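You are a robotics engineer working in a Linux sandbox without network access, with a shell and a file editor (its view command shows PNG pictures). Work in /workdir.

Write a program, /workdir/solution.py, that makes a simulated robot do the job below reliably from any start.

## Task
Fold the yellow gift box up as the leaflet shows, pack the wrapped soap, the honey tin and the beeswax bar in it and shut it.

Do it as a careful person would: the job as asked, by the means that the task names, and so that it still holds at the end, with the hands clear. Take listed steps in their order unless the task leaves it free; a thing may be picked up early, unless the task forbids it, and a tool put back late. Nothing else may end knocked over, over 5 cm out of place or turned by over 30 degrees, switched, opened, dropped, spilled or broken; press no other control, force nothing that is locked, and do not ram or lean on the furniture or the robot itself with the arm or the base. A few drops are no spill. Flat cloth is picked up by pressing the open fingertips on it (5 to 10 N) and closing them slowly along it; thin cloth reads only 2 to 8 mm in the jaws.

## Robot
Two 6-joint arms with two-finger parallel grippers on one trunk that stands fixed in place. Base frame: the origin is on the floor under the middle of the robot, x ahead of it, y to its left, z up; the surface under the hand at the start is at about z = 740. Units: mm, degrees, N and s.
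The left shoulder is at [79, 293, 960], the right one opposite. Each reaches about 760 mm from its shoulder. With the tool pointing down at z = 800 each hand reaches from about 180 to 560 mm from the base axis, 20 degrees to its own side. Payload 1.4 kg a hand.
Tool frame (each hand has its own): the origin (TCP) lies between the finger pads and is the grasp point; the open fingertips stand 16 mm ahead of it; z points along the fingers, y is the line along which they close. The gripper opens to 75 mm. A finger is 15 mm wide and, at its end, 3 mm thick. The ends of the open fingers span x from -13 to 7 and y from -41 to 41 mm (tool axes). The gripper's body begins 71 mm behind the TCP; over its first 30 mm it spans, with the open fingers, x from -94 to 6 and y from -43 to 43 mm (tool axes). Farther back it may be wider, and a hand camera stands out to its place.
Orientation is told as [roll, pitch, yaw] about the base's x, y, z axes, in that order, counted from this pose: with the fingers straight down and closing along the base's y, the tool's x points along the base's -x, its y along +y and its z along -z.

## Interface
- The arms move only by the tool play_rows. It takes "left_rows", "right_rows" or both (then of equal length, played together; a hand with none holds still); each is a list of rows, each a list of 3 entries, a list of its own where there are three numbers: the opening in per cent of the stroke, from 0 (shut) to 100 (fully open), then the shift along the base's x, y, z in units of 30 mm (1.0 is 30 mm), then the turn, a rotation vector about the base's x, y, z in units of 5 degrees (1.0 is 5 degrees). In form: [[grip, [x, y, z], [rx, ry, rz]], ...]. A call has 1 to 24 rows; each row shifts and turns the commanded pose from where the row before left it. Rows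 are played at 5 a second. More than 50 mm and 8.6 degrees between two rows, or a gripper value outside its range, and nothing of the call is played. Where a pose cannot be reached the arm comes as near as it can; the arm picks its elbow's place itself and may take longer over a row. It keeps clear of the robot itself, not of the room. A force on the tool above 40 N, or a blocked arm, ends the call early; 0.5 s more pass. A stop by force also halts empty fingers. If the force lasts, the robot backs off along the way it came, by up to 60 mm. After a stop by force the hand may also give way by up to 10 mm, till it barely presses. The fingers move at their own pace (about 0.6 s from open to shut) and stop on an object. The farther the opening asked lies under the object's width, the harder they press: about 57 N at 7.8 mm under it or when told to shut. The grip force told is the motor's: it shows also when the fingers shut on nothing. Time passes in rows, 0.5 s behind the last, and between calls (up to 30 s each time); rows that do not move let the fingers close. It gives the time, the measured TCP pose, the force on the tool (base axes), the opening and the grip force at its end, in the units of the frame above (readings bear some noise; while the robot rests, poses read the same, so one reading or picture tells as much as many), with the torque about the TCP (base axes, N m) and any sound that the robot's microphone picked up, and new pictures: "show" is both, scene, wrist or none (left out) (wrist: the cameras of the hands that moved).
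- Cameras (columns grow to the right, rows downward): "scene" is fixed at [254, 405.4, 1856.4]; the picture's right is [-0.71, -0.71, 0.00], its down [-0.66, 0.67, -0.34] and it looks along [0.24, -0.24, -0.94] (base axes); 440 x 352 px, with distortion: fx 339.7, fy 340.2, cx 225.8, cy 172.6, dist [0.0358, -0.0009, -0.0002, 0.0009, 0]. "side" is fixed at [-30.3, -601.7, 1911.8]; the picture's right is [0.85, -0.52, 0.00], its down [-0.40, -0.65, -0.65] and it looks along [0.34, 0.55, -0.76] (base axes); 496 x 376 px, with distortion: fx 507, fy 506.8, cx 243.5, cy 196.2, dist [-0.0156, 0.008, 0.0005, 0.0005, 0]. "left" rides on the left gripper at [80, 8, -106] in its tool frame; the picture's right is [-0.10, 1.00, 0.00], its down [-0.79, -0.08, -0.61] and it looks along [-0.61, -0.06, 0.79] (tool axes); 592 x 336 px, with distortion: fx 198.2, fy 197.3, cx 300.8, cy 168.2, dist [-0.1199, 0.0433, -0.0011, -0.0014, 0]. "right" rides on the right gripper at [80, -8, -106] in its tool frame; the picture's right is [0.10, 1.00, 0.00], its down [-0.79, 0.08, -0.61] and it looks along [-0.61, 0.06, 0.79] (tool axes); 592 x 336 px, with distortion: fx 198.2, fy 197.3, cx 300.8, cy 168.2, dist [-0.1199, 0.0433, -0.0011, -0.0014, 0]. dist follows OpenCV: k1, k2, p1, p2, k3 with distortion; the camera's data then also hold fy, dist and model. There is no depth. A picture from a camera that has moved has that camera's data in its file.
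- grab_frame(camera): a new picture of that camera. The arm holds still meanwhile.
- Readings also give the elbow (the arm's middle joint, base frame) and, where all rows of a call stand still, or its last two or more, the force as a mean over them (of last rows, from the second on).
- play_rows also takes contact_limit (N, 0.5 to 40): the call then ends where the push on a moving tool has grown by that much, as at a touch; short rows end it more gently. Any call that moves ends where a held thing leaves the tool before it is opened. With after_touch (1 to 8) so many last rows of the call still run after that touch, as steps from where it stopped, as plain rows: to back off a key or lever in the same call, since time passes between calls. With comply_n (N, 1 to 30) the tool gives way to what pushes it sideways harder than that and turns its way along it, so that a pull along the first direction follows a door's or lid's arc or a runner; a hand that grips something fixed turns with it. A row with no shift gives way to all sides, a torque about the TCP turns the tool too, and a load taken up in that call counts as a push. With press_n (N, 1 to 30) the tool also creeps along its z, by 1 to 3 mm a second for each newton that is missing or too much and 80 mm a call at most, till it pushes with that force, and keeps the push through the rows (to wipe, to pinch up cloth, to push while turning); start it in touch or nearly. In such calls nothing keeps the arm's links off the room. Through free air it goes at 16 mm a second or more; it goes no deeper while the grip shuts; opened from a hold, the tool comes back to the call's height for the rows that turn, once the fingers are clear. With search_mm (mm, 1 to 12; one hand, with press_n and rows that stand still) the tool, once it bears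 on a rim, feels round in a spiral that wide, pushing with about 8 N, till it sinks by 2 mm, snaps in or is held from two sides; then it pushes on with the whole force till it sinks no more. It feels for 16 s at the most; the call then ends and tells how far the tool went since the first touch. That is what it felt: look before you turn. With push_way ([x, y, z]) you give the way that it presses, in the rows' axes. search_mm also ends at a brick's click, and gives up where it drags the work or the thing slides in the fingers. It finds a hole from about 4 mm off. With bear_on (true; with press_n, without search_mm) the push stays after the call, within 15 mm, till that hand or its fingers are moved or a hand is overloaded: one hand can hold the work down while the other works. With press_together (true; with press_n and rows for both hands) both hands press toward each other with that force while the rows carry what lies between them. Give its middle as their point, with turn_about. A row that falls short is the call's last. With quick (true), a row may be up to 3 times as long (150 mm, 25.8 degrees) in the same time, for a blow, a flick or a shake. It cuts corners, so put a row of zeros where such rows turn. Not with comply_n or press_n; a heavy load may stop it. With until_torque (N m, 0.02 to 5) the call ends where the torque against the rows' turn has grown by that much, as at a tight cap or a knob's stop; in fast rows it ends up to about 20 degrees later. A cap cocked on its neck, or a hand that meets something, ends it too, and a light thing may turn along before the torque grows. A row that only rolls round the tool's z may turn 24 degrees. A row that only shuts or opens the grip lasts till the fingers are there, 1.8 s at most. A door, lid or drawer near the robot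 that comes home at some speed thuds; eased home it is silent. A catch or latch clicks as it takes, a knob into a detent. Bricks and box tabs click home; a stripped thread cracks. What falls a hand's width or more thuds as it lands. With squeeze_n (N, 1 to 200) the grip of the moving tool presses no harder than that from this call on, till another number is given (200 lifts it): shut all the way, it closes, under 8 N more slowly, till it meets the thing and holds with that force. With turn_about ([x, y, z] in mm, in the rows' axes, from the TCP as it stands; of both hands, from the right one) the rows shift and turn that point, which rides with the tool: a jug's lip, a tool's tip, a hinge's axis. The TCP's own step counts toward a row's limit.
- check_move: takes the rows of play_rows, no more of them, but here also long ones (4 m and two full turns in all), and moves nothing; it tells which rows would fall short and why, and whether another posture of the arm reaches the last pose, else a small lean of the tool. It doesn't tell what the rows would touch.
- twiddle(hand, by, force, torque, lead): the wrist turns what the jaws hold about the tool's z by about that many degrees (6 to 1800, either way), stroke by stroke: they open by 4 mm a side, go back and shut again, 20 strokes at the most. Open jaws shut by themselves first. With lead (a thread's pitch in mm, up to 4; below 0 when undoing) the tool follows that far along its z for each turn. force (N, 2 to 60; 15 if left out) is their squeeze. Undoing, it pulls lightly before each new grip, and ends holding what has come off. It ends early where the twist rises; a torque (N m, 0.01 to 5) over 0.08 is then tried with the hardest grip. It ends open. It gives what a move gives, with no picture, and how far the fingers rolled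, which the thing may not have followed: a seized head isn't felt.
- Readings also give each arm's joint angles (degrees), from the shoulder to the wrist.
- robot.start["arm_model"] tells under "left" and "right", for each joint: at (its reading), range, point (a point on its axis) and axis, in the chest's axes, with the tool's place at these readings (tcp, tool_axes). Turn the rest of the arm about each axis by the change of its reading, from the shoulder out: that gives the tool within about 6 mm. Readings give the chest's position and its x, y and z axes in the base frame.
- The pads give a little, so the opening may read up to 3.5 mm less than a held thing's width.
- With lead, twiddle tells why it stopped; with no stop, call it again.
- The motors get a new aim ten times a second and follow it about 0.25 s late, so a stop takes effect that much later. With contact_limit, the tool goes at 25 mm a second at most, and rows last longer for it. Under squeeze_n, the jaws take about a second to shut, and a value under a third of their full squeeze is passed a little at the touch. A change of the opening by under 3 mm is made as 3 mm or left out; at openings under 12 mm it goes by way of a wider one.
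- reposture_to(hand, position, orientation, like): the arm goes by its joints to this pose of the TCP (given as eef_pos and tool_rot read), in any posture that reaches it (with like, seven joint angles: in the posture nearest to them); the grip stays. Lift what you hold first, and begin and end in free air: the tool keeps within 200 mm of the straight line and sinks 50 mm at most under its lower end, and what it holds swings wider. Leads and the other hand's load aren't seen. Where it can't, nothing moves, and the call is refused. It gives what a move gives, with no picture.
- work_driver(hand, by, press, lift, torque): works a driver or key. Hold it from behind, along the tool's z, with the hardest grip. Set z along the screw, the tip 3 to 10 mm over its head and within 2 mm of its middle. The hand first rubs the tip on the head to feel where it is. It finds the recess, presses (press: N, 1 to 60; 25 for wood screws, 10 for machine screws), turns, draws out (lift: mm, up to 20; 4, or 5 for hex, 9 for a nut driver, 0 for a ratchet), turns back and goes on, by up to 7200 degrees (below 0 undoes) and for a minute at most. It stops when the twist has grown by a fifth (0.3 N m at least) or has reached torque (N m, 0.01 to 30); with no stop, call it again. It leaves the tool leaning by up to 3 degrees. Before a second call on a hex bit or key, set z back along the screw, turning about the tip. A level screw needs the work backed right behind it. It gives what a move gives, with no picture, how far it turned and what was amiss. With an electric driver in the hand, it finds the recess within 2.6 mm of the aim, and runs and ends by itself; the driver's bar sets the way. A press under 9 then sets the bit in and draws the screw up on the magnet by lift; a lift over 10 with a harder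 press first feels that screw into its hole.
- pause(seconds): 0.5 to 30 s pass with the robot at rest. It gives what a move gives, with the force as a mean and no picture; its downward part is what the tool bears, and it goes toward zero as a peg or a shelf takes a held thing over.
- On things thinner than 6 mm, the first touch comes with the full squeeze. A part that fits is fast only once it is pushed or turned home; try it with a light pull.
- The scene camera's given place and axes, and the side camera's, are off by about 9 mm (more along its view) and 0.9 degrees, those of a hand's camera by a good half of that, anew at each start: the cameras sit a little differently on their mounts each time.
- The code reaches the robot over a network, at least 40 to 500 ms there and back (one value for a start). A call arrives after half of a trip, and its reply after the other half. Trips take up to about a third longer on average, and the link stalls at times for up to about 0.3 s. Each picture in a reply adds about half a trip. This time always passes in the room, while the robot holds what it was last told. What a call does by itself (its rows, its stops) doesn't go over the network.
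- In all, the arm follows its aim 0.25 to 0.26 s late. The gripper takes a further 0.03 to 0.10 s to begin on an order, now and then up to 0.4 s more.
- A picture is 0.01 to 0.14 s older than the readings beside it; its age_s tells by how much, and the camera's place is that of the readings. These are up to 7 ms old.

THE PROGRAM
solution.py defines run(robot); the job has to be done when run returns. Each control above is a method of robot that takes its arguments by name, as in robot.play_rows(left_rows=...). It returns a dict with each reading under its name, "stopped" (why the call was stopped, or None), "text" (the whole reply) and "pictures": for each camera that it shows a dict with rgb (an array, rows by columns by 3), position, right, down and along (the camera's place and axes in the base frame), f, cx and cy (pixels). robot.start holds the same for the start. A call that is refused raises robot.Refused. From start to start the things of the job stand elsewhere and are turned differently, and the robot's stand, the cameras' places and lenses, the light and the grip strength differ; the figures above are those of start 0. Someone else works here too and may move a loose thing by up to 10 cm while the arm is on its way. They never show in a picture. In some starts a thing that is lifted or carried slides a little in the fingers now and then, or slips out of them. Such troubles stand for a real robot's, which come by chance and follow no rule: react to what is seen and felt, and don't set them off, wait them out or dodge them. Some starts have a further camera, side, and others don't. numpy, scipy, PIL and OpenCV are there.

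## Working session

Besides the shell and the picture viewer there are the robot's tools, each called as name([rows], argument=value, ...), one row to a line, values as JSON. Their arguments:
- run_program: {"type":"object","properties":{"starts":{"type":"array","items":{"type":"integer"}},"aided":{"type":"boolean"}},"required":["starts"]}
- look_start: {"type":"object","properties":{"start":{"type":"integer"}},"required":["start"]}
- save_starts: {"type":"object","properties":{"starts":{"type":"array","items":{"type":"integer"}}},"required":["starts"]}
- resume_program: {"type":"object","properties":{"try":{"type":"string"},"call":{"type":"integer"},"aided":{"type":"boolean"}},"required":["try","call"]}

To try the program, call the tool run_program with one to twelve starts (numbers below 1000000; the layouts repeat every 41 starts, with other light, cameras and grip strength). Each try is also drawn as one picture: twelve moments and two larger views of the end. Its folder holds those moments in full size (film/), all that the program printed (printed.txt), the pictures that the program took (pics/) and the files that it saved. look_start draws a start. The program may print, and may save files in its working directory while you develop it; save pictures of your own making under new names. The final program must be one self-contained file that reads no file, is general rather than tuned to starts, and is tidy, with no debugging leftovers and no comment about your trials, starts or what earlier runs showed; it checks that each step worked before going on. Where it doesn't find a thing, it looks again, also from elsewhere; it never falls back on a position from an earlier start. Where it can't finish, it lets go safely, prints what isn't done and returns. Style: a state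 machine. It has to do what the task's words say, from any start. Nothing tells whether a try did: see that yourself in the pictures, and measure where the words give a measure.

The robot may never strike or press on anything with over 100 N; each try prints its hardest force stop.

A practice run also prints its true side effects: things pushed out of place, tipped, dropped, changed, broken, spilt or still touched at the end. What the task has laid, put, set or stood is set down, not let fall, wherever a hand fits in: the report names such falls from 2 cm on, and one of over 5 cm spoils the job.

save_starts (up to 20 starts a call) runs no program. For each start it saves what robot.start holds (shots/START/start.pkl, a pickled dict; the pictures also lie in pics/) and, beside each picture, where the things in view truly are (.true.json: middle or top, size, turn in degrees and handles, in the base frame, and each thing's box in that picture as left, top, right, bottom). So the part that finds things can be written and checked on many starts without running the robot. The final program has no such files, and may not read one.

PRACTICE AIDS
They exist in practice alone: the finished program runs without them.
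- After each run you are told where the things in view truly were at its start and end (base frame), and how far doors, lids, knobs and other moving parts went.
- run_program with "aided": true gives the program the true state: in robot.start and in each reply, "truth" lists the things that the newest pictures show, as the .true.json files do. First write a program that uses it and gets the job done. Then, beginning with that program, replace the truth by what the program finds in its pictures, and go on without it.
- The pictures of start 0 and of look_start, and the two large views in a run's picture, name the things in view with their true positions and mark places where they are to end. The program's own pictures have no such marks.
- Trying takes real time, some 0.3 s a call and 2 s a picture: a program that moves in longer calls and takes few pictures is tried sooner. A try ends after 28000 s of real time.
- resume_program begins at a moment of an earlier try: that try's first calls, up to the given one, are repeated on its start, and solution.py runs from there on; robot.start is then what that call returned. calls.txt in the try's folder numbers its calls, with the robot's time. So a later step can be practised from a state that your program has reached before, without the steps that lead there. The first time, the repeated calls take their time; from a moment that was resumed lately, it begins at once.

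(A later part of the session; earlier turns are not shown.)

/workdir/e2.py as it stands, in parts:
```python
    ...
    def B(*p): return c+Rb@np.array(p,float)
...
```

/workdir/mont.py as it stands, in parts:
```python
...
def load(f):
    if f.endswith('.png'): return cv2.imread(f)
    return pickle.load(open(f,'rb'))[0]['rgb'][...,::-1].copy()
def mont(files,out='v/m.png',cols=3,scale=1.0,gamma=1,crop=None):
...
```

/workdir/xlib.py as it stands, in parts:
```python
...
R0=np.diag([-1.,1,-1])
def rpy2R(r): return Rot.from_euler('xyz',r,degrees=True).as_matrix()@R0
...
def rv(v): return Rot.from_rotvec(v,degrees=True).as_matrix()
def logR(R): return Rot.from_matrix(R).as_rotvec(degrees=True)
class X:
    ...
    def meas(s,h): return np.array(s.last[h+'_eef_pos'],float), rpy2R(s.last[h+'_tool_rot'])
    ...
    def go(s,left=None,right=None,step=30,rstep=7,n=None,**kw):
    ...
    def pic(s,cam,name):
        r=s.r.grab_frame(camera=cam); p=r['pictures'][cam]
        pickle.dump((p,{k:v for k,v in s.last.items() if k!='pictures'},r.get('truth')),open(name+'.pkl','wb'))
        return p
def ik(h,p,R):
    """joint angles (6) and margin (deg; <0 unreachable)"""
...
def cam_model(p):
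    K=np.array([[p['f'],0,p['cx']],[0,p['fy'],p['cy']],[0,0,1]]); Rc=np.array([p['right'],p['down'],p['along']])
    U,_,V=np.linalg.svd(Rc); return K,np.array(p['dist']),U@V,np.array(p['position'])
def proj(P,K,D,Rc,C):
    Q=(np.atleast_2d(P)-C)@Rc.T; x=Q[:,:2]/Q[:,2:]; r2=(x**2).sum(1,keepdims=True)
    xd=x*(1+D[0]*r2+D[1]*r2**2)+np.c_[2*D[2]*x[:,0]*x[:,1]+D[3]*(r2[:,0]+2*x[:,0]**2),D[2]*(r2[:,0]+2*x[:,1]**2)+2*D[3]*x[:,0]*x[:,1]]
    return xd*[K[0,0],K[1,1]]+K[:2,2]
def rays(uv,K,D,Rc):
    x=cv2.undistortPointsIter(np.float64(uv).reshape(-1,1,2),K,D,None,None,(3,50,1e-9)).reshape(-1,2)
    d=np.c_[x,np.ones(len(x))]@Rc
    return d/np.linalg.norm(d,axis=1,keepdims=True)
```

View /workdir/v/a.png

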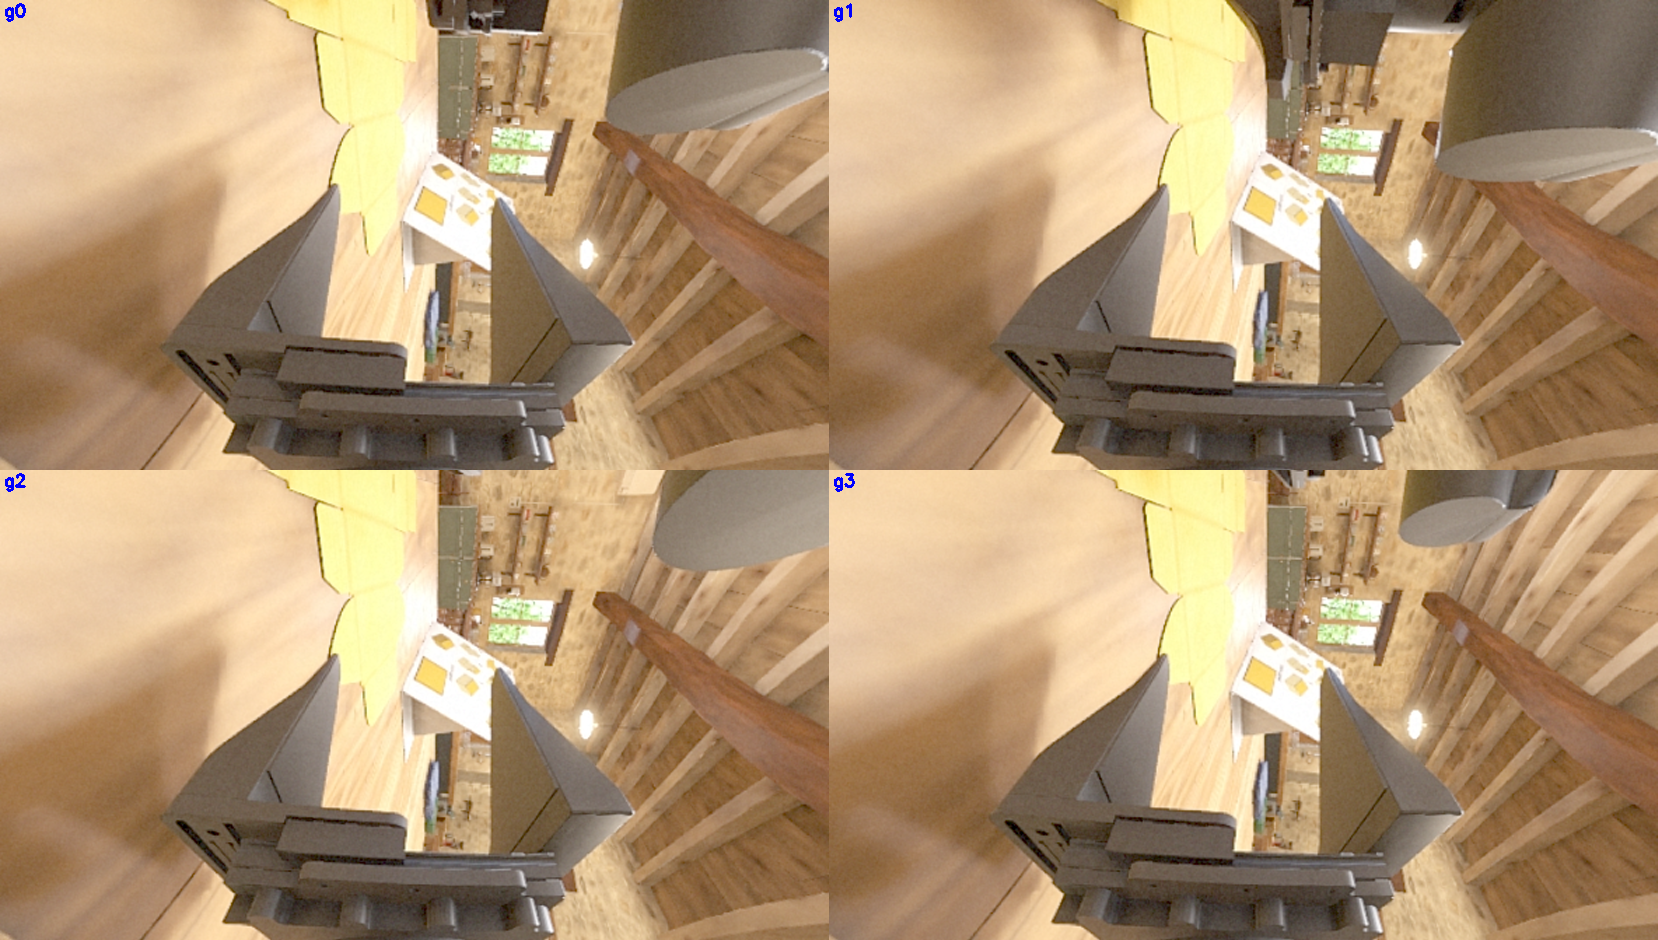

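View /workdir/v/b.png

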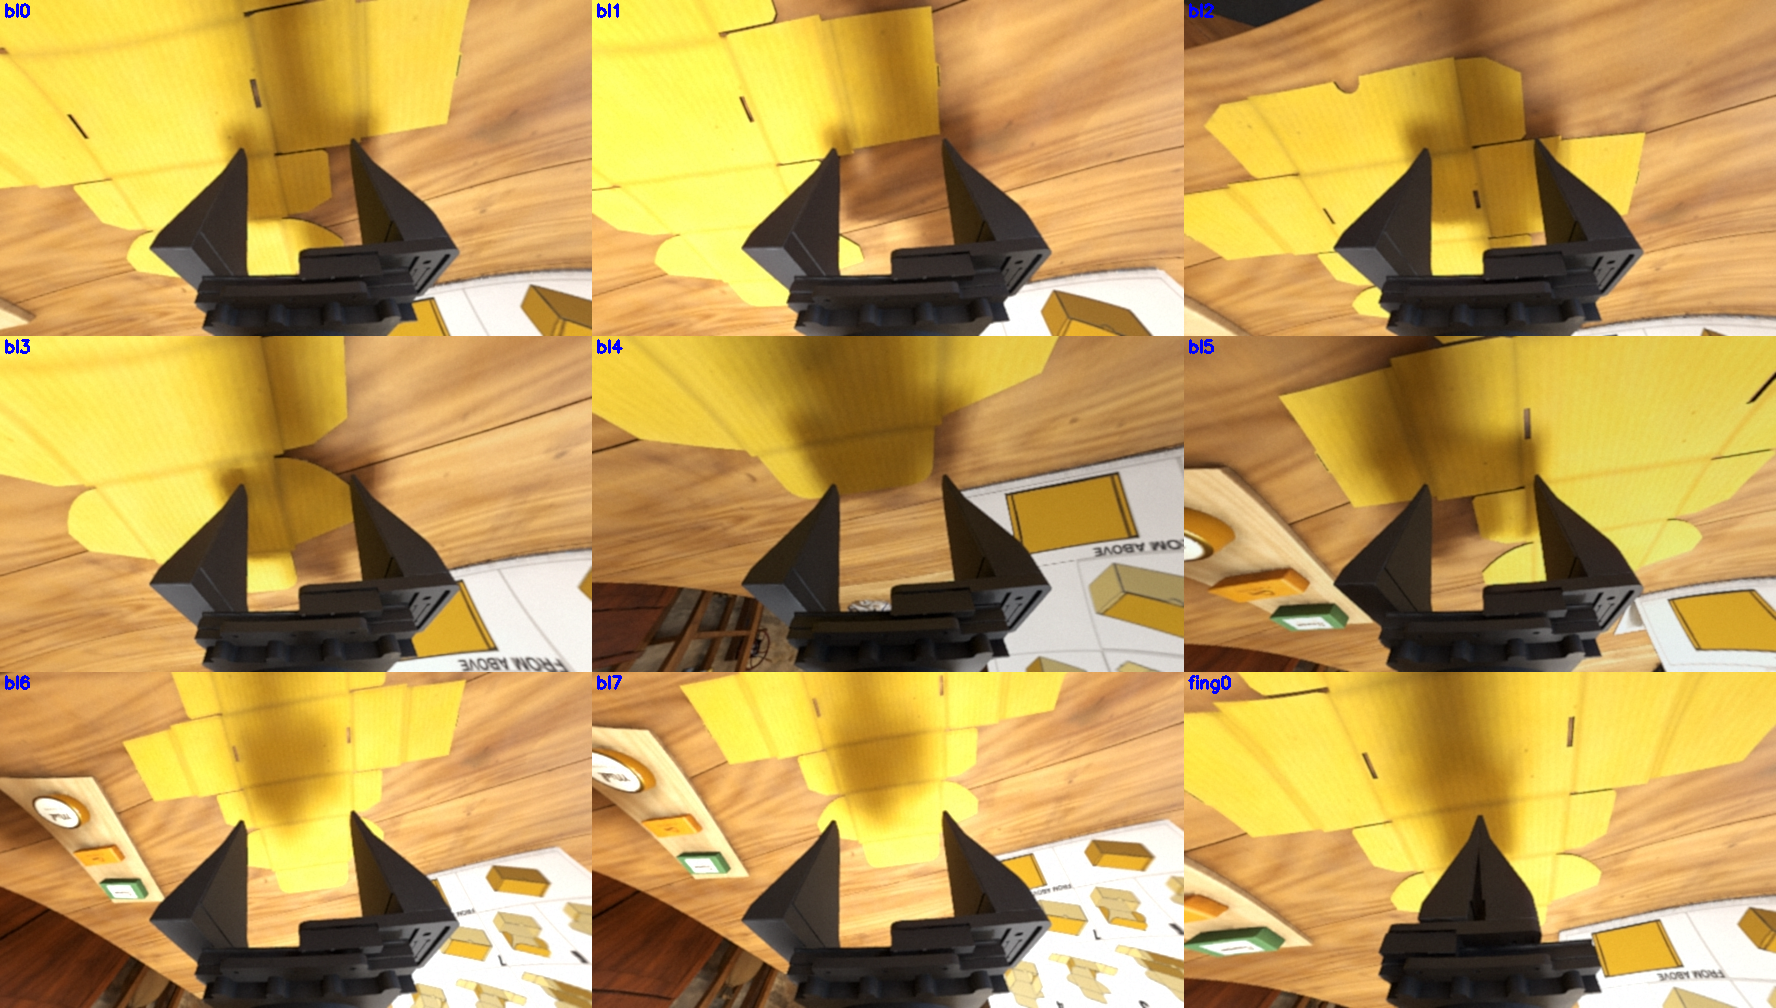

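```bash
cd /workdir; cat > outl.py <<'E'
from xlib import *
from scipy.optimize import least_squares
def rect(p,Rc,C,box,sc=2.5,x=(-140,310),y=(-255,255),z=742):
    K,D,_,_=cam_model(p)
    X_,Y_=np.meshgrid(np.arange(x[1],x[0],-1/sc),np.arange(y[1],y[0],-1/sc),indexing='ij')
    P=np.c_[X_.ravel(),Y_.ravel(),np.zeros(X_.size)]@rv([0,0,box[2]]).T+[box[0],box[1],z]
    uv=proj(P,K,D,Rc,C).astype(np.float32); Q=(P-C)@Rc.T
    uv[(Q[:,2]<1)|(np.hypot(Q[:,0],Q[:,1])>2.2*Q[:,2])]=-10
    return cv2.remap(p['rgb'][...,::-1],uv[:,0].reshape(X_.shape),uv[:,1].reshape(X_.shape),cv2.INTER_CUBIC)
if __name__=='__main__':
    import json
    acc=0;ws=0;ref=None
    sc=2
    def feat(im):
        f=im.astype(np.float32)+8; return np.clip((f[...,1]-f[...,0])/(f.sum(2))*3,0,1)
    L=[]
    for i in range(40):
        s=pickle.load(open('shots/%d/start.pkl'%i,'rb'))
        b=[t for t in json.load(open('shots/%d/pics/000_left.true.json'%i))['things'] if t['name']=='yellow gift box']
        if not b: continue
        b=b[0]
        for c in('scene','side'):
            p=s['pictures'][c];K,D,Rc,C=cam_model(p)
            im=rect(p,Rc,C,(*b['centre'][:2],b['yaw']+90),sc)
            hs=cv2.cvtColor(im,cv2.COLOR_BGR2HSV); m=cv2.erode(((hs[...,1]>70)&(hs[...,2]>70)).astype(np.uint8),np.ones((21,21)))
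            L.append((im,feat(im),m))
    ref=sum(f*m for _,f,m in L)/np.maximum(1,sum(m*1. for _,f,m in L))
    for it in range(3):
        acc=0;ws=0;col=0;Ms=[]
        r=cv2.resize(ref.astype(np.float32),None,fx=.25,fy=.25,interpolation=cv2.INTER_AREA)
        for im,f,m in L:
            try: cc,M=cv2.findTransformECC(r,cv2.resize(f,None,fx=.25,fy=.25,interpolation=cv2.INTER_AREA),np.eye(2,3,dtype=np.float32),cv2.MOTION_AFFINE,(3,60,1e-5),cv2.resize(m,None,fx=.25,fy=.25),3)
            except Exception: continue
            if cc<.85: continue
            M[:,2]*=4;Ms.append(M)
            w=lambda a:cv2.warpAffine(a,M,a.shape[1::-1],flags=cv2.INTER_LINEAR|cv2.WARP_INVERSE_MAP)
            mm=w(m)*1.; acc=acc+w(f)*mm; ws=ws+mm; col=col+w(im)*mm[...,None]
        ref=acc/np.maximum(ws,1); print(len(Ms),np.round(np.mean(Ms,0),3).tolist())
    col=(col/np.maximum(ws,1)[...,None]).astype(np.uint8)
    m=(ref>(np.percentile(ref,20)+np.percentile(ref,85))/2).astype(np.uint8)
    c=max(cv2.findContours(m,cv2.RETR_EXTERNAL,cv2.CHAIN_APPROX_NONE)[0],key=len)
    a=cv2.approxPolyDP(c,2,True)[:,0]
    print([(310-v/sc,255-u/sc) for u,v in a.tolist()])
    cv2.polylines(col,[a],True,(255,0,0),1)
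    cv2.imwrite('v/a.png',col)
E
python3 outl.py
```

```text
79 [[0.9980000257492065, -0.004999999888241291, 2.4719998836517334], [-0.004000000189989805, 1.0010000467300415, -0.05400000140070915]]
79 [[0.9959999918937683, -0.004999999888241291, 3.556999921798706], [-0.004999999888241291, 1.0010000467300415, 0.14300000667572021]]
79 [[0.9950000047683716, -0.006000000052154064, 4.3420000076293945], [-0.006000000052154064, 1.0010000467300415, 0.6890000104904175]]
[(42.5, 240.5), (13.0, 241.0), (7.0, 243.5), (-2.0, 244.0), (-11.0, 241.5), (-38.0, 241.0), (-41.0, 239.5), (-46.0, 233.0), (-48.0, 172.0), (-53.0, 154.0), (-54.0, 136.0), (-60.0, 131.5), (-64.0, 133.5), (-101.5, 133.0), (-105.0, 129.0), (-110.0, 128.0), (-120.5, 110.0), (-123.0, 100.5), (-126.0, 76.0), (-125.0, 54.5), (-126.5, 21.0), (-125.5, 14.5), (-117.5, 1.0), (-117.5, -3.5), (-127.0, -20.0), (-127.5, -74.0), (-121.5, -115.0), (-113.5, -128.0), (-104.5, -136.5), (-60.0, -137.5), (-58.0, -139.5), (-56.5, -157.0), (-54.5, -160.5), (-52.0, -175.0), (-49.5, -233.5), (-43.0, -239.5), (-42.0, -243.5), (-39.5, -244.5), (-18.5, -243.5), (0.0, -246.0), (13.0, -243.0), (28.0, -243.5), (39.5, -242.0), (45.5, -232.0), (48.0, -196.5), (47.0, -174.0), (50.5, -166.5), (50.0, -153.5), (54.5, -138.0), (59.0, -135.5), (92.0, -135.5), (100.5, -134.0), (113.5, -120.5), (117.5, -114.0), (121.5, -93.5), (128.0, -96.0), (138.5, -115.0), (156.0, -133.5), (165.0, -140.0), (172.5, -143.0), (185.5, -142.5), (195.0, -132.5), (204.5, -109.5), (212.5, -84.5), (218.0, -81.5), (222.0, -76.0), (227.5, -75.0), (232.5, -72.0), (260.0, -73.0), (276.5, -70.5), (285.0, -62.0), (288.0, -53.0), (288.0, 50.0), (284.0, 63.0), (278.0, 67.5), (269.0, 70.0), (231.5, 73.0), (224.0, 76.0), (215.0, 83.0), (212.5, 86.5), (198.5, 128.0), (195.0, 135.0), (186.5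, 141.0), (166.5, 138.5), (161.5, 135.5), (148.5, 123.5), (136.0, 107.0), (132.0, 98.0), (126.0, 91.5), (122.5, 93.0), (120.0, 107.0), (117.0, 114.5), (109.5, 127.0), (104.0, 131.5), (99.5, 133.5), (61.5, 132.0), (55.5, 135.0), (53.0, 138.5), (51.5, 164.5), (49.0, 172.0), (47.5, 231.0)]
```

View /workdir/v/a.png

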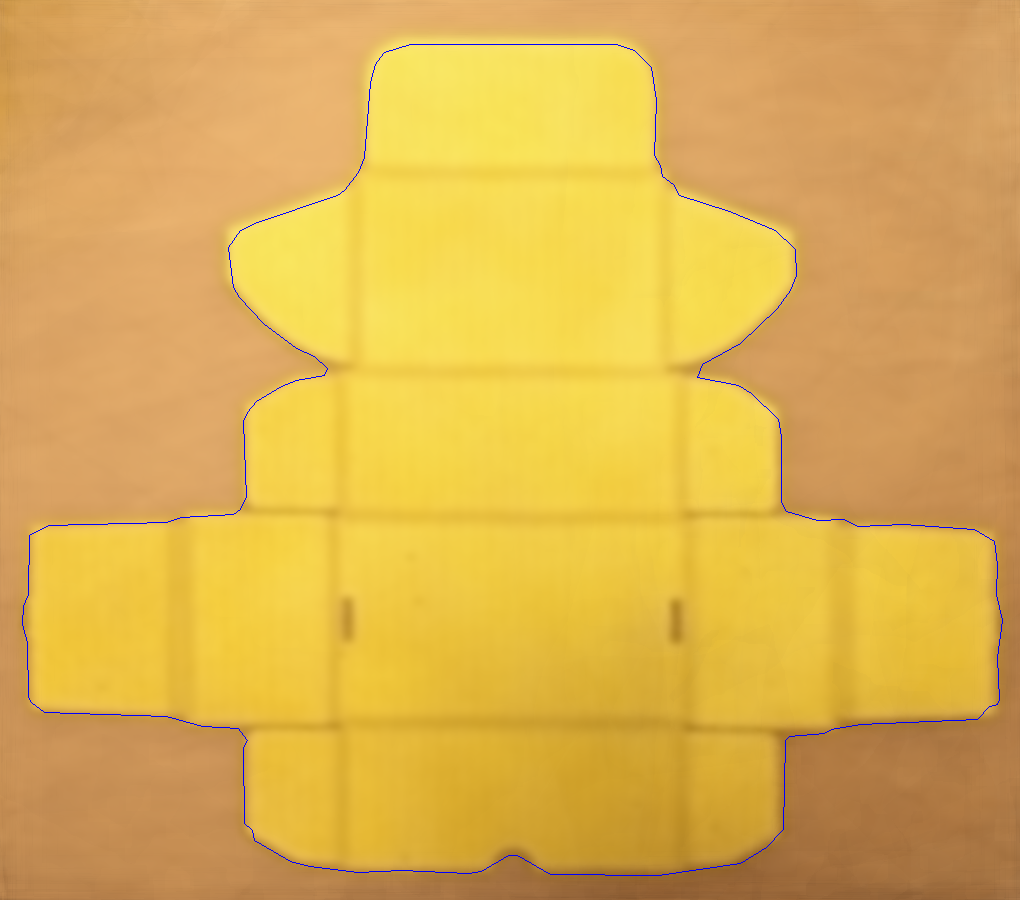

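```bash
cd /workdir; cat > outl2.py <<'E'
from outl import *
from scipy.ndimage import map_coordinates
import glob,json
HALF=[(-114.7,0),(-117.6,7),(-124.7,10),(-124.7,85),(-121,112),(-103,131),(-58,131),(-53.5,126),(-53.5,88),(-51.5,88),(-51.5,161.4),(-47.5,161.4),(-46,239.5),(46,239.5),(47.5,161.4),(51.5,161.4),(51.5,88),(53.5,88),(53.5,126),(58,131),(103,131),(121,112),(124,86),(127,90),(137,111),(153,130),(168,139),(186,140),(195,132),(214,80),(224,77),(224,73),(276,70),(285,62),(289,52),(289,0)]
def samples(HALF,step=4):
    poly=np.array(HALF+[(x,-y) for x,y in HALF[-2:0:-1]],float);P=[];N=[]
    for a,b in zip(poly,np.roll(poly,-1,0)):
        L=np.linalg.norm(b-a)
        if L<6: continue
        t=(b-a)/L
        for s in np.arange(2.5,L-2,step):
            q=a+t*s
            if 50<abs(q[0])<55 and 85<abs(q[1])<133: continue
            P.append([*q,0]);N.append([-t[1],t[0],0])
    return np.array(P),np.array(N)
def feat(rgb):
    f=rgb.astype(np.float32)+8; return (f[...,1]-f[...,2])/f.sum(2)*3
def fit(p,box,Rc,C,ranges=(25,12,6,3,3)):
    K,D,_,_=cam_model(p);F=cv2.GaussianBlur(feat(p['rgb']),(0,0),.7)
    dark=cv2.dilate((p['rgb'].max(2)<75).astype(np.uint8),np.ones((7,7)))
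    P,N=samples(HALF);Rb=rv([0,0,box[2]]);P=P@Rb.T+[box[0],box[1],742];N=N@Rb.T
    for r in ranges:
        uv=proj(P,K,D,Rc,C);t=proj(P+np.cross([0,0,1],N),K,D,Rc,C)-uv;n=np.c_[t[:,1],-t[:,0]];n/=np.linalg.norm(n,axis=1,keepdims=True)
        n*=np.sign(((proj(P+N,K,D,Rc,C)-uv)*n).sum(1))[:,None]
        Q=(P-C)@Rc.T
        ok=(uv>3).all(1)&(uv<[588,332]).all(1)&(Q[:,2]>np.hypot(Q[:,0],Q[:,1])/2.2)
        s=np.arange(-r-2,r+2.01,.25);xy=uv[:,None]+s[None,:,None]*n[:,None]
        v=map_coordinates(F,[xy[...,1],xy[...,0]],order=1,mode='nearest');dk=map_coordinates(dark,[xy[...,1],xy[...,0]],order=0,mode='nearest')
        g=(v[:,:-12]-v[:,12:])*(1-dk[:,6:-6]);k=g.argmax(1);ok&=g.max(1)>.12
        tgt=uv+s[6:-6][k][:,None]*n
        def res(x): return ((proj(P[ok],K,D,Rc@rv(x[:3]).T,C+x[3:])-tgt[ok])*n[ok]).sum(1)
        o=least_squares(res,np.zeros(6),loss='cauchy',f_scale=max(.6,r/5));Rc=Rc@rv(o.x[:3]).T;C=C+o.x[3:]
    return Rc,C,ok.sum(),np.median(abs(o.fun))
if __name__=='__main__':
    acc=0;ws=0
    for f in sorted(glob.glob('runs/005*/bl*.pkl')+glob.glob('runs/005*/fing*.pkl')+glob.glob('runs/004*/blank*.pkl')):
        p=pickle.load(open(f,'rb'))[0];K,D,Rc0,C0=cam_model(p)
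        Rc,C,n,e=fit(p,(371,201,-10),Rc0,C0);print(f,n,round(e,2),C-C0,logR(Rc.T@Rc0))
        im=rect(p,Rc,C,(371,201,-10),4)
        q=dict(p);q['rgb']=np.dstack([255*(1-cv2.dilate((p['rgb'].max(2)<75).astype(np.uint8),np.ones((11,11))))]*3)
        q['rgb'][:3]=0;q['rgb'][:,:3]=0;q['rgb'][:,-3:]=0;q['rgb'][235:]=0
        m=rect(q,Rc,C,(371,201,-10),4)[...,0]>250
        X_,Y_=np.meshgrid(np.arange(310,-140,-.25),np.arange(255,-255,-.25),indexing='ij');c=rv([0,0,10])@(C-[371,201,742])
        w=m*(c[2]/((X_-c[0])**2+(Y_-c[1])**2+c[2]**2))**5*1e12
        acc=acc+im*w[...,None];ws=ws+w
    a=(acc/np.maximum(ws,1e-20)[...,None]).astype(np.uint8)
    a=a[:,:1060].copy()
    cv2.polylines(a,[np.int32([((255-y)*4,(310-x)*4) for x,y in HALF])],False,(255,0,0),1)
    cv2.imwrite('v/a.png',a.transpose(1,0,2)[:,::-1])
E
python3 outl2.py
```

```text
runs/004_start0/blank1.pkl 193 0.53 [ 6.6  2.2 -4.3] [ 2.6  0.8 -2.7]
runs/004_start0/blank2.pkl 253 0.47 [ 9.4  4.  -6. ] [ 1.9  0.7 -3.1]
runs/005_start0/bl0.pkl 123 0.61 [ 8.  -3.4 -0.6] [ 2.2  0.6 -2.8]
runs/005_start0/bl1.pkl 86 0.5 [ 3.1  2.7 -6.9] [ 0.4 -1.8 -3.1]
runs/005_start0/bl2.pkl 217 0.84 [ 9.9  1.1 -1.2] [ 1.7  0.5 -3.1]
runs/005_start0/bl3.pkl 78 1.41 [ 91.6 127.2 -46.1] [-49.   40.4  -7.1]
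runs/005_start0/bl4.pkl 88 0.45 [ 1.   3.4 -5.2] [ 2.6 -0.1 -2.1]
runs/005_start0/bl5.pkl 147 0.69 [11.2  9.4 -3.6] [ 2.5  0.  -2.8]
runs/005_start0/bl6.pkl 263 0.49 [13.3  2.7 -4.1] [ 2.2  1.1 -3.1]
runs/005_start0/bl7.pkl 212 0.47 [14.8 -2.3 -3.4] [ 2.8  1.8 -2.8]
runs/005_start0/fing0.pkl 179 0.6 [ 9.8  0.1 -2.6] [ 2.9  0.9 -2.5]
runs/005_start0/fing100.pkl 134 0.38 [ 8.2 -1.  -3.6] [ 3.1  0.6 -2.5]
runs/005_start0/fing33.pkl 164 0.71 [10.3 -0.4 -1.7] [ 2.9  1.2 -2.5]
runs/005_start0/fing66.pkl 136 0.49 [ 7.6 -1.1 -3.7] [ 3.1  0.3 -2.4]
```

View /workdir/v/a.png

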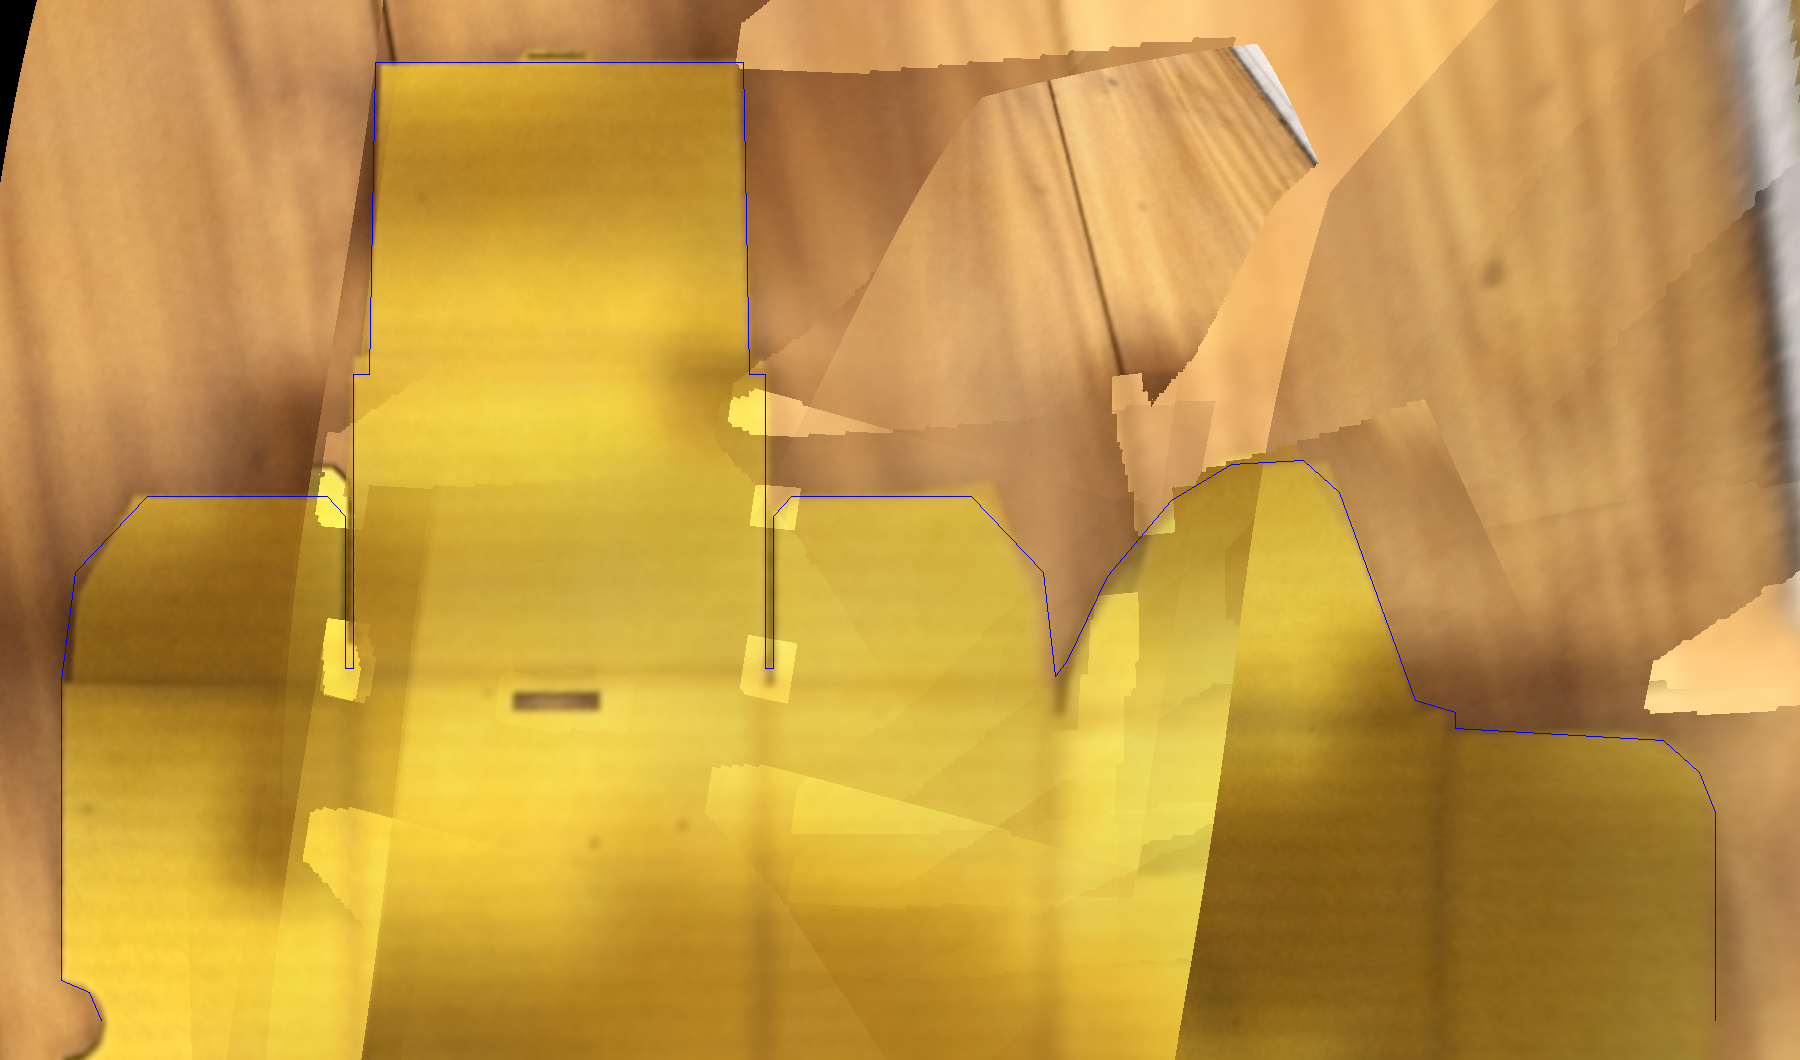

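```bash
cd /workdir; python3 mont.py fing100 fing33 -c 1 -s 4.5 -g 0.45 -k '(140,130,470,290)' -o v/a.png
```

```text
(no output)
```

View /workdir/v/a.png

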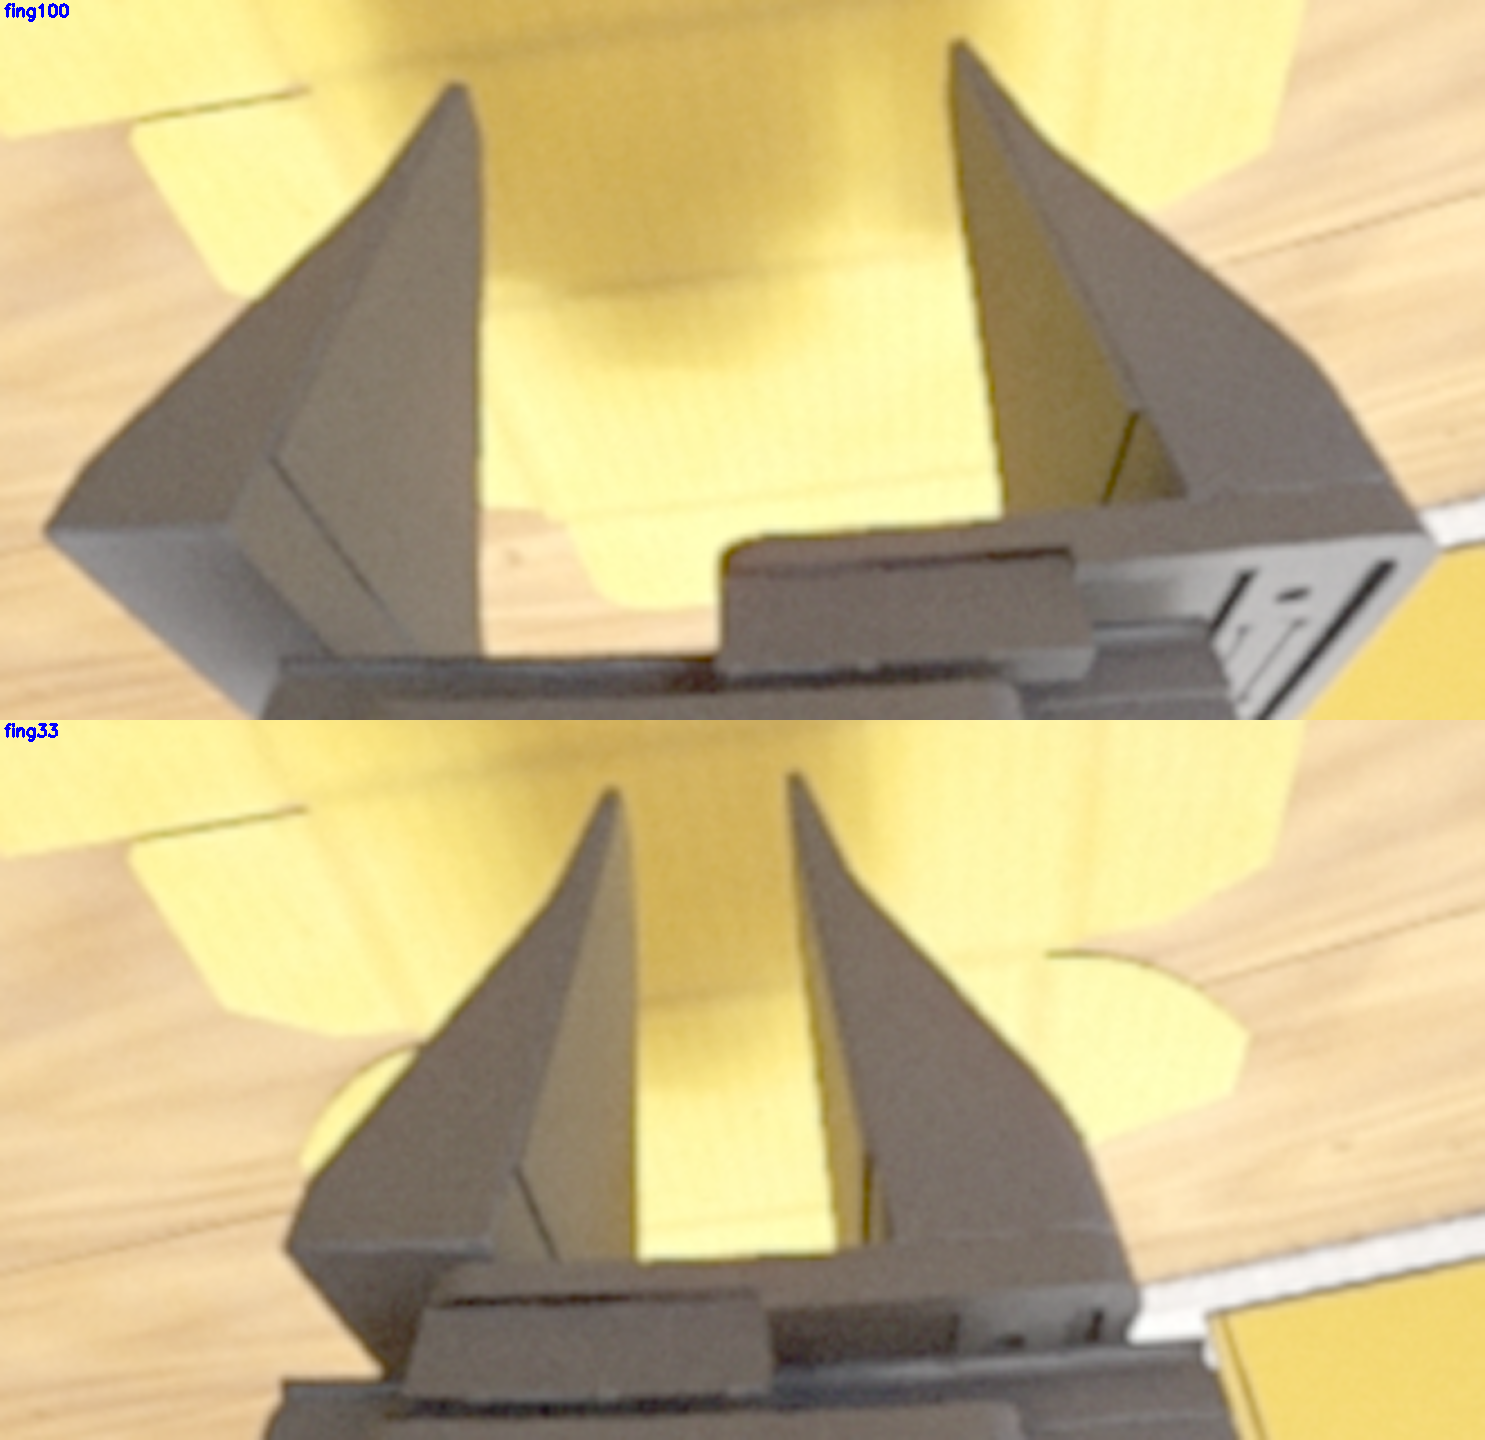

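```bash
cd /workdir; cat > tri.py <<'E'
from xlib import *
from scipy.optimize import least_squares
A=pickle.load(open('runs/005_start0/fing100.pkl','rb'));B=pickle.load(open('runs/005_start0/fing33.pkl','rb'))
g=[A[1]['left_finger_gap'],B[1]['left_finger_gap']];print(g)
K,D,Rc,C=cam_model(A[0]);R=rpy2R(A[1]['left_tool_rot']);Rc=Rc@R;C=R.T@(C-A[1]['left_eef_pos']);print(C,np.round(Rc,3).tolist())
F={'Ltip':(-1,457,84,612,790),'Lknee':(-1,378,190,555,895),'Lsh':(-1,82,468,308,1188),'Lco':(-1,44,530,284,1248),'Lci':(-1,235,522,490,1242),'Lpad':(-1,274,456,517,1170),
'Rtip':(1,958,40,795,772),'Rknee':(1,1052,148,855,878),'Rsh':(1,1312,355,1062,1098),'Rco':(1,1440,540,1140,1305),'Rpad':(1,1136,412,868,1152)}
for n,(s,a,b,c,d) in F.items():
    uv=(np.array([[a,b],[c,d-720]])+.5)/4.5-.5+[140,130]
    o=least_squares(lambda X:np.r_[[proj(X+[0,s*g[i]/2,0],K,D,Rc,C)[0]-uv[i] for i in(0,1)]].ravel(),np.zeros(3));print(n,o.x,o.fun)
# far edge of the inner face, taken to lie in the pad plane
for s,pts in((-1,[(468,90),(480,130),(484,200),(480,350),(478,500),(482,650)]),(1,[(950,50),(948,100),(958,200),(980,350),(1002,515)])):
    d=rays((np.array(pts)+.5)/4.5-.5+[140,130],K,D,Rc);print(C+d*((s*37.5-C[1])/d[:,1:2]))
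E
python3 tri.py
```

```text
[75.0, 25.1]
[  79.9    8.1 -106.6] [[-0.097, 0.995, -0.002], [-0.787, -0.078, -0.613], [-0.61, -0.058, 0.79]]
Ltip [10.1 -3.6 12.5] [ 0.  0. -0. -0.]
Lknee [  9.5  -8.9 -12.9] [-0.  -0.1  0.   0.1]
Lsh [ 10.3 -26.9 -57.8] [ 0.   0.7 -0.  -0.6]
Lco [ 10.6 -26.6 -64.8] [ 0.   0.2 -0.  -0.2]
Lci [  9.6  -7.4 -63.9] [ 0.   0.7 -0.  -0.6]
Lpad [ 10.2  -6.  -56.8] [ 0.   0.3 -0.  -0.3]
Rtip [10.6 -0.3 12.2] [-0.  -0.1  0.   0.1]
Rknee [ 11.3   5.5 -17.1] [-0.  -0.6  0.   0.6]
Rsh [ 10.2  21.4 -52.7] [ 0.  0. -0. -0.]
Rco [  9.6  22.2 -72.9] [ 0.2  1.8 -0.2 -1.8]
Rpad [ 10.3   2.1 -57.3] [-0.  -0.2  0.   0.2]
[[ 12.  -37.5   7.1]
 [  4.7 -37.5   6.8]
 [ -3.6 -37.5  -0.4]
 [-16.4 -37.5 -19.9]
 [-28.5 -37.5 -37.6]
 [-41.5 -37.5 -53.4]]
[[  5.2  37.5  18.2]
 [ -4.   37.5  17.5]
 [-16.1  37.5   5.8]
 [-29.   37.5 -15.6]
 [-42.   37.5 -36.7]]
```

```bash
cd /workdir
cat > e3.py <<'E'
def tilt(az,t,yaw):
    """tool leaning t deg so that the fingers point toward azimuth az"""
    return rv(np.array([math.sin(math.radians(az)),-math.cos(math.radians(az)),0])*t)@rpy2R([0,0,yaw])
def plan(h,c,yaw,seed):
    g=np.random.default_rng(seed);out=[]
    while len(out)<16:
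        R=tilt(g.uniform(0,360),g.uniform(0,45),g.uniform(-100,100))
        look=R@np.array([-.42,0,.9])
        if look[2]>-.6: continue
        t=c+rv([0,0,yaw])@np.array([g.uniform(-20,130),g.uniform(-120,120),0])
        p=t-look*g.uniform(190,300)-R@np.array([80,0,-106])
        if p[2]<790 or p[0]<220 or p[0]>600 or (p[1]<-150 and p[2]<830): continue
        q,m=ik(h,p,R)
        if m>8: out.append((p,R,q))
    seq=[out.pop(0)]
    while out: seq.append(out.pop(int(np.argmin([abs(o[2]-seq[-1][2]).sum() for o in out]))))
    return seq
def fk(h,q):
    sg=1 if h=='left' else -1
    Rz=rv([0,0,-sg*q[0]]);p=np.array([60,300*sg,960.])+Rz@[20,0,0]
    p=p+Rz@rv([0,q[1],0])@[0,0,264];p=p+Rz@rv([0,q[1]+q[2]-13.76,0])@[0,0,252.2]
    R=Rz@rv([0,q[1]+q[2]+q[3]-180,0]);p=p+R@[0,0,-73.8]
    R=R@rv([sg*(q[4]-90),0,0])@rv([0,0,sg*q[5]])@R0
    return p+R@[44,0,166.5],R
def jgo(x,h,q1):
    q0=ik(h,*x.cmd[h])[0];n=max(2,int(abs(q1-q0).max()/3.5)+1);rows=[];p,R=x.cmd[h]
    for i in range(1,n+1):
        p1,R1=fk(h,q0+(q1-q0)*i/n);rows.append([float(x.grip[h]),((p1-p)/30).tolist(),(logR(R1@R.T)/5).tolist()]);p,R=p1,R1
    x.cmd[h]=(p,R)
    for i in range(0,n,24): x.last=x.r.play_rows(**{h+'_rows':rows[i:i+24]})
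def run(robot):
    x=X(robot)
    b=[t for t in robot.start['truth'] if t['name']=='yellow gift box'][0];c=np.array(b['centre']);yaw=b['yaw']+90
    PARK={'left':np.array([-40,-10,100,80,90,0.]),'right':np.array([-25,-10,100,80,90,0.])}
    jgo(x,'right',PARK['right'])
    for h in('left','right'):
        for i,(p,R,q) in enumerate(plan(h,c,yaw,1)):
            x.grip[h]=[100,50,0,20][i%4]
            jgo(x,h,q); x.last=robot.pause(seconds=.5); x.pic(h,'cal_%s%02d'%(h,i))
        jgo(x,h,PARK[h])
    x.pic('scene','scene')
    for h,R in(('left',tilt(0,10,0)),('right',tilt(55,35,55))):
        x.grip[h]=0
        jgo(x,h,ik(h,c+[0,0,150],R)[0]); x.go(**{h:(c+[0,0,40],R)})
        for z in range(36,-10,-4):
            x.go(**{h:(c+[0,0,z],R)}); e=x.meas(h)[0]-x.cmd[h][0]; print(h,z,e,x.last[h+'_wrist_force'])
        x.pic(h,'press_'+h)
        x.go(**{h:(c+[0,0,150],R)}); jgo(x,h,PARK[h])
if __name__=='__main__':
    for h in('left','right'):
        s=plan(h,np.array([371,201,741.]),-10,1);print([abs(fk(h,q)[0]-p).max().round(2) for p,R,q in s]); print(fk(h,np.array([-40,-10,100,80,90,0.])))
    print(ik('right',[371,201,891],tilt(55,35,55)))
E
cat xlib.py e3.py > solution.py; python3 solution.py
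```

```text
[np.float64(0.0), np.float64(0.0), np.float64(0.0), np.float64(0.0), np.float64(0.0), np.float64(0.0), np.float64(0.0), np.float64(0.0), np.float64(0.0), np.float64(0.0), np.float64(0.0), np.float64(0.0), np.float64(0.0), np.float64(0.0), np.float64(0.0), np.float64(0.0)]
(array([ 226.6,  439.8, 1035.7]), array([[-0.8, -0.6,  0.1],
       [-0.6,  0.8,  0.1],
       [-0.2,  0. , -1. ]]))
[np.float64(0.0), np.float64(0.0), np.float64(0.0), np.float64(0.0), np.float64(0.0), np.float64(0.0), np.float64(0.0), np.float64(0.0), np.float64(0.0), np.float64(0.0), np.float64(0.0), np.float64(0.0), np.float64(0.0), np.float64(0.0), np.float64(0.0), np.float64(0.0)]
(array([ 226.6, -439.8, 1035.7]), array([[-0.8,  0.6,  0.1],
       [ 0.6,  0.8, -0.1],
       [-0.2,  0. , -1. ]]))
(array([58.5, 54.8, 48.7, 41.5, 92. ,  2.9]), np.float64(23.660676106556807))
```

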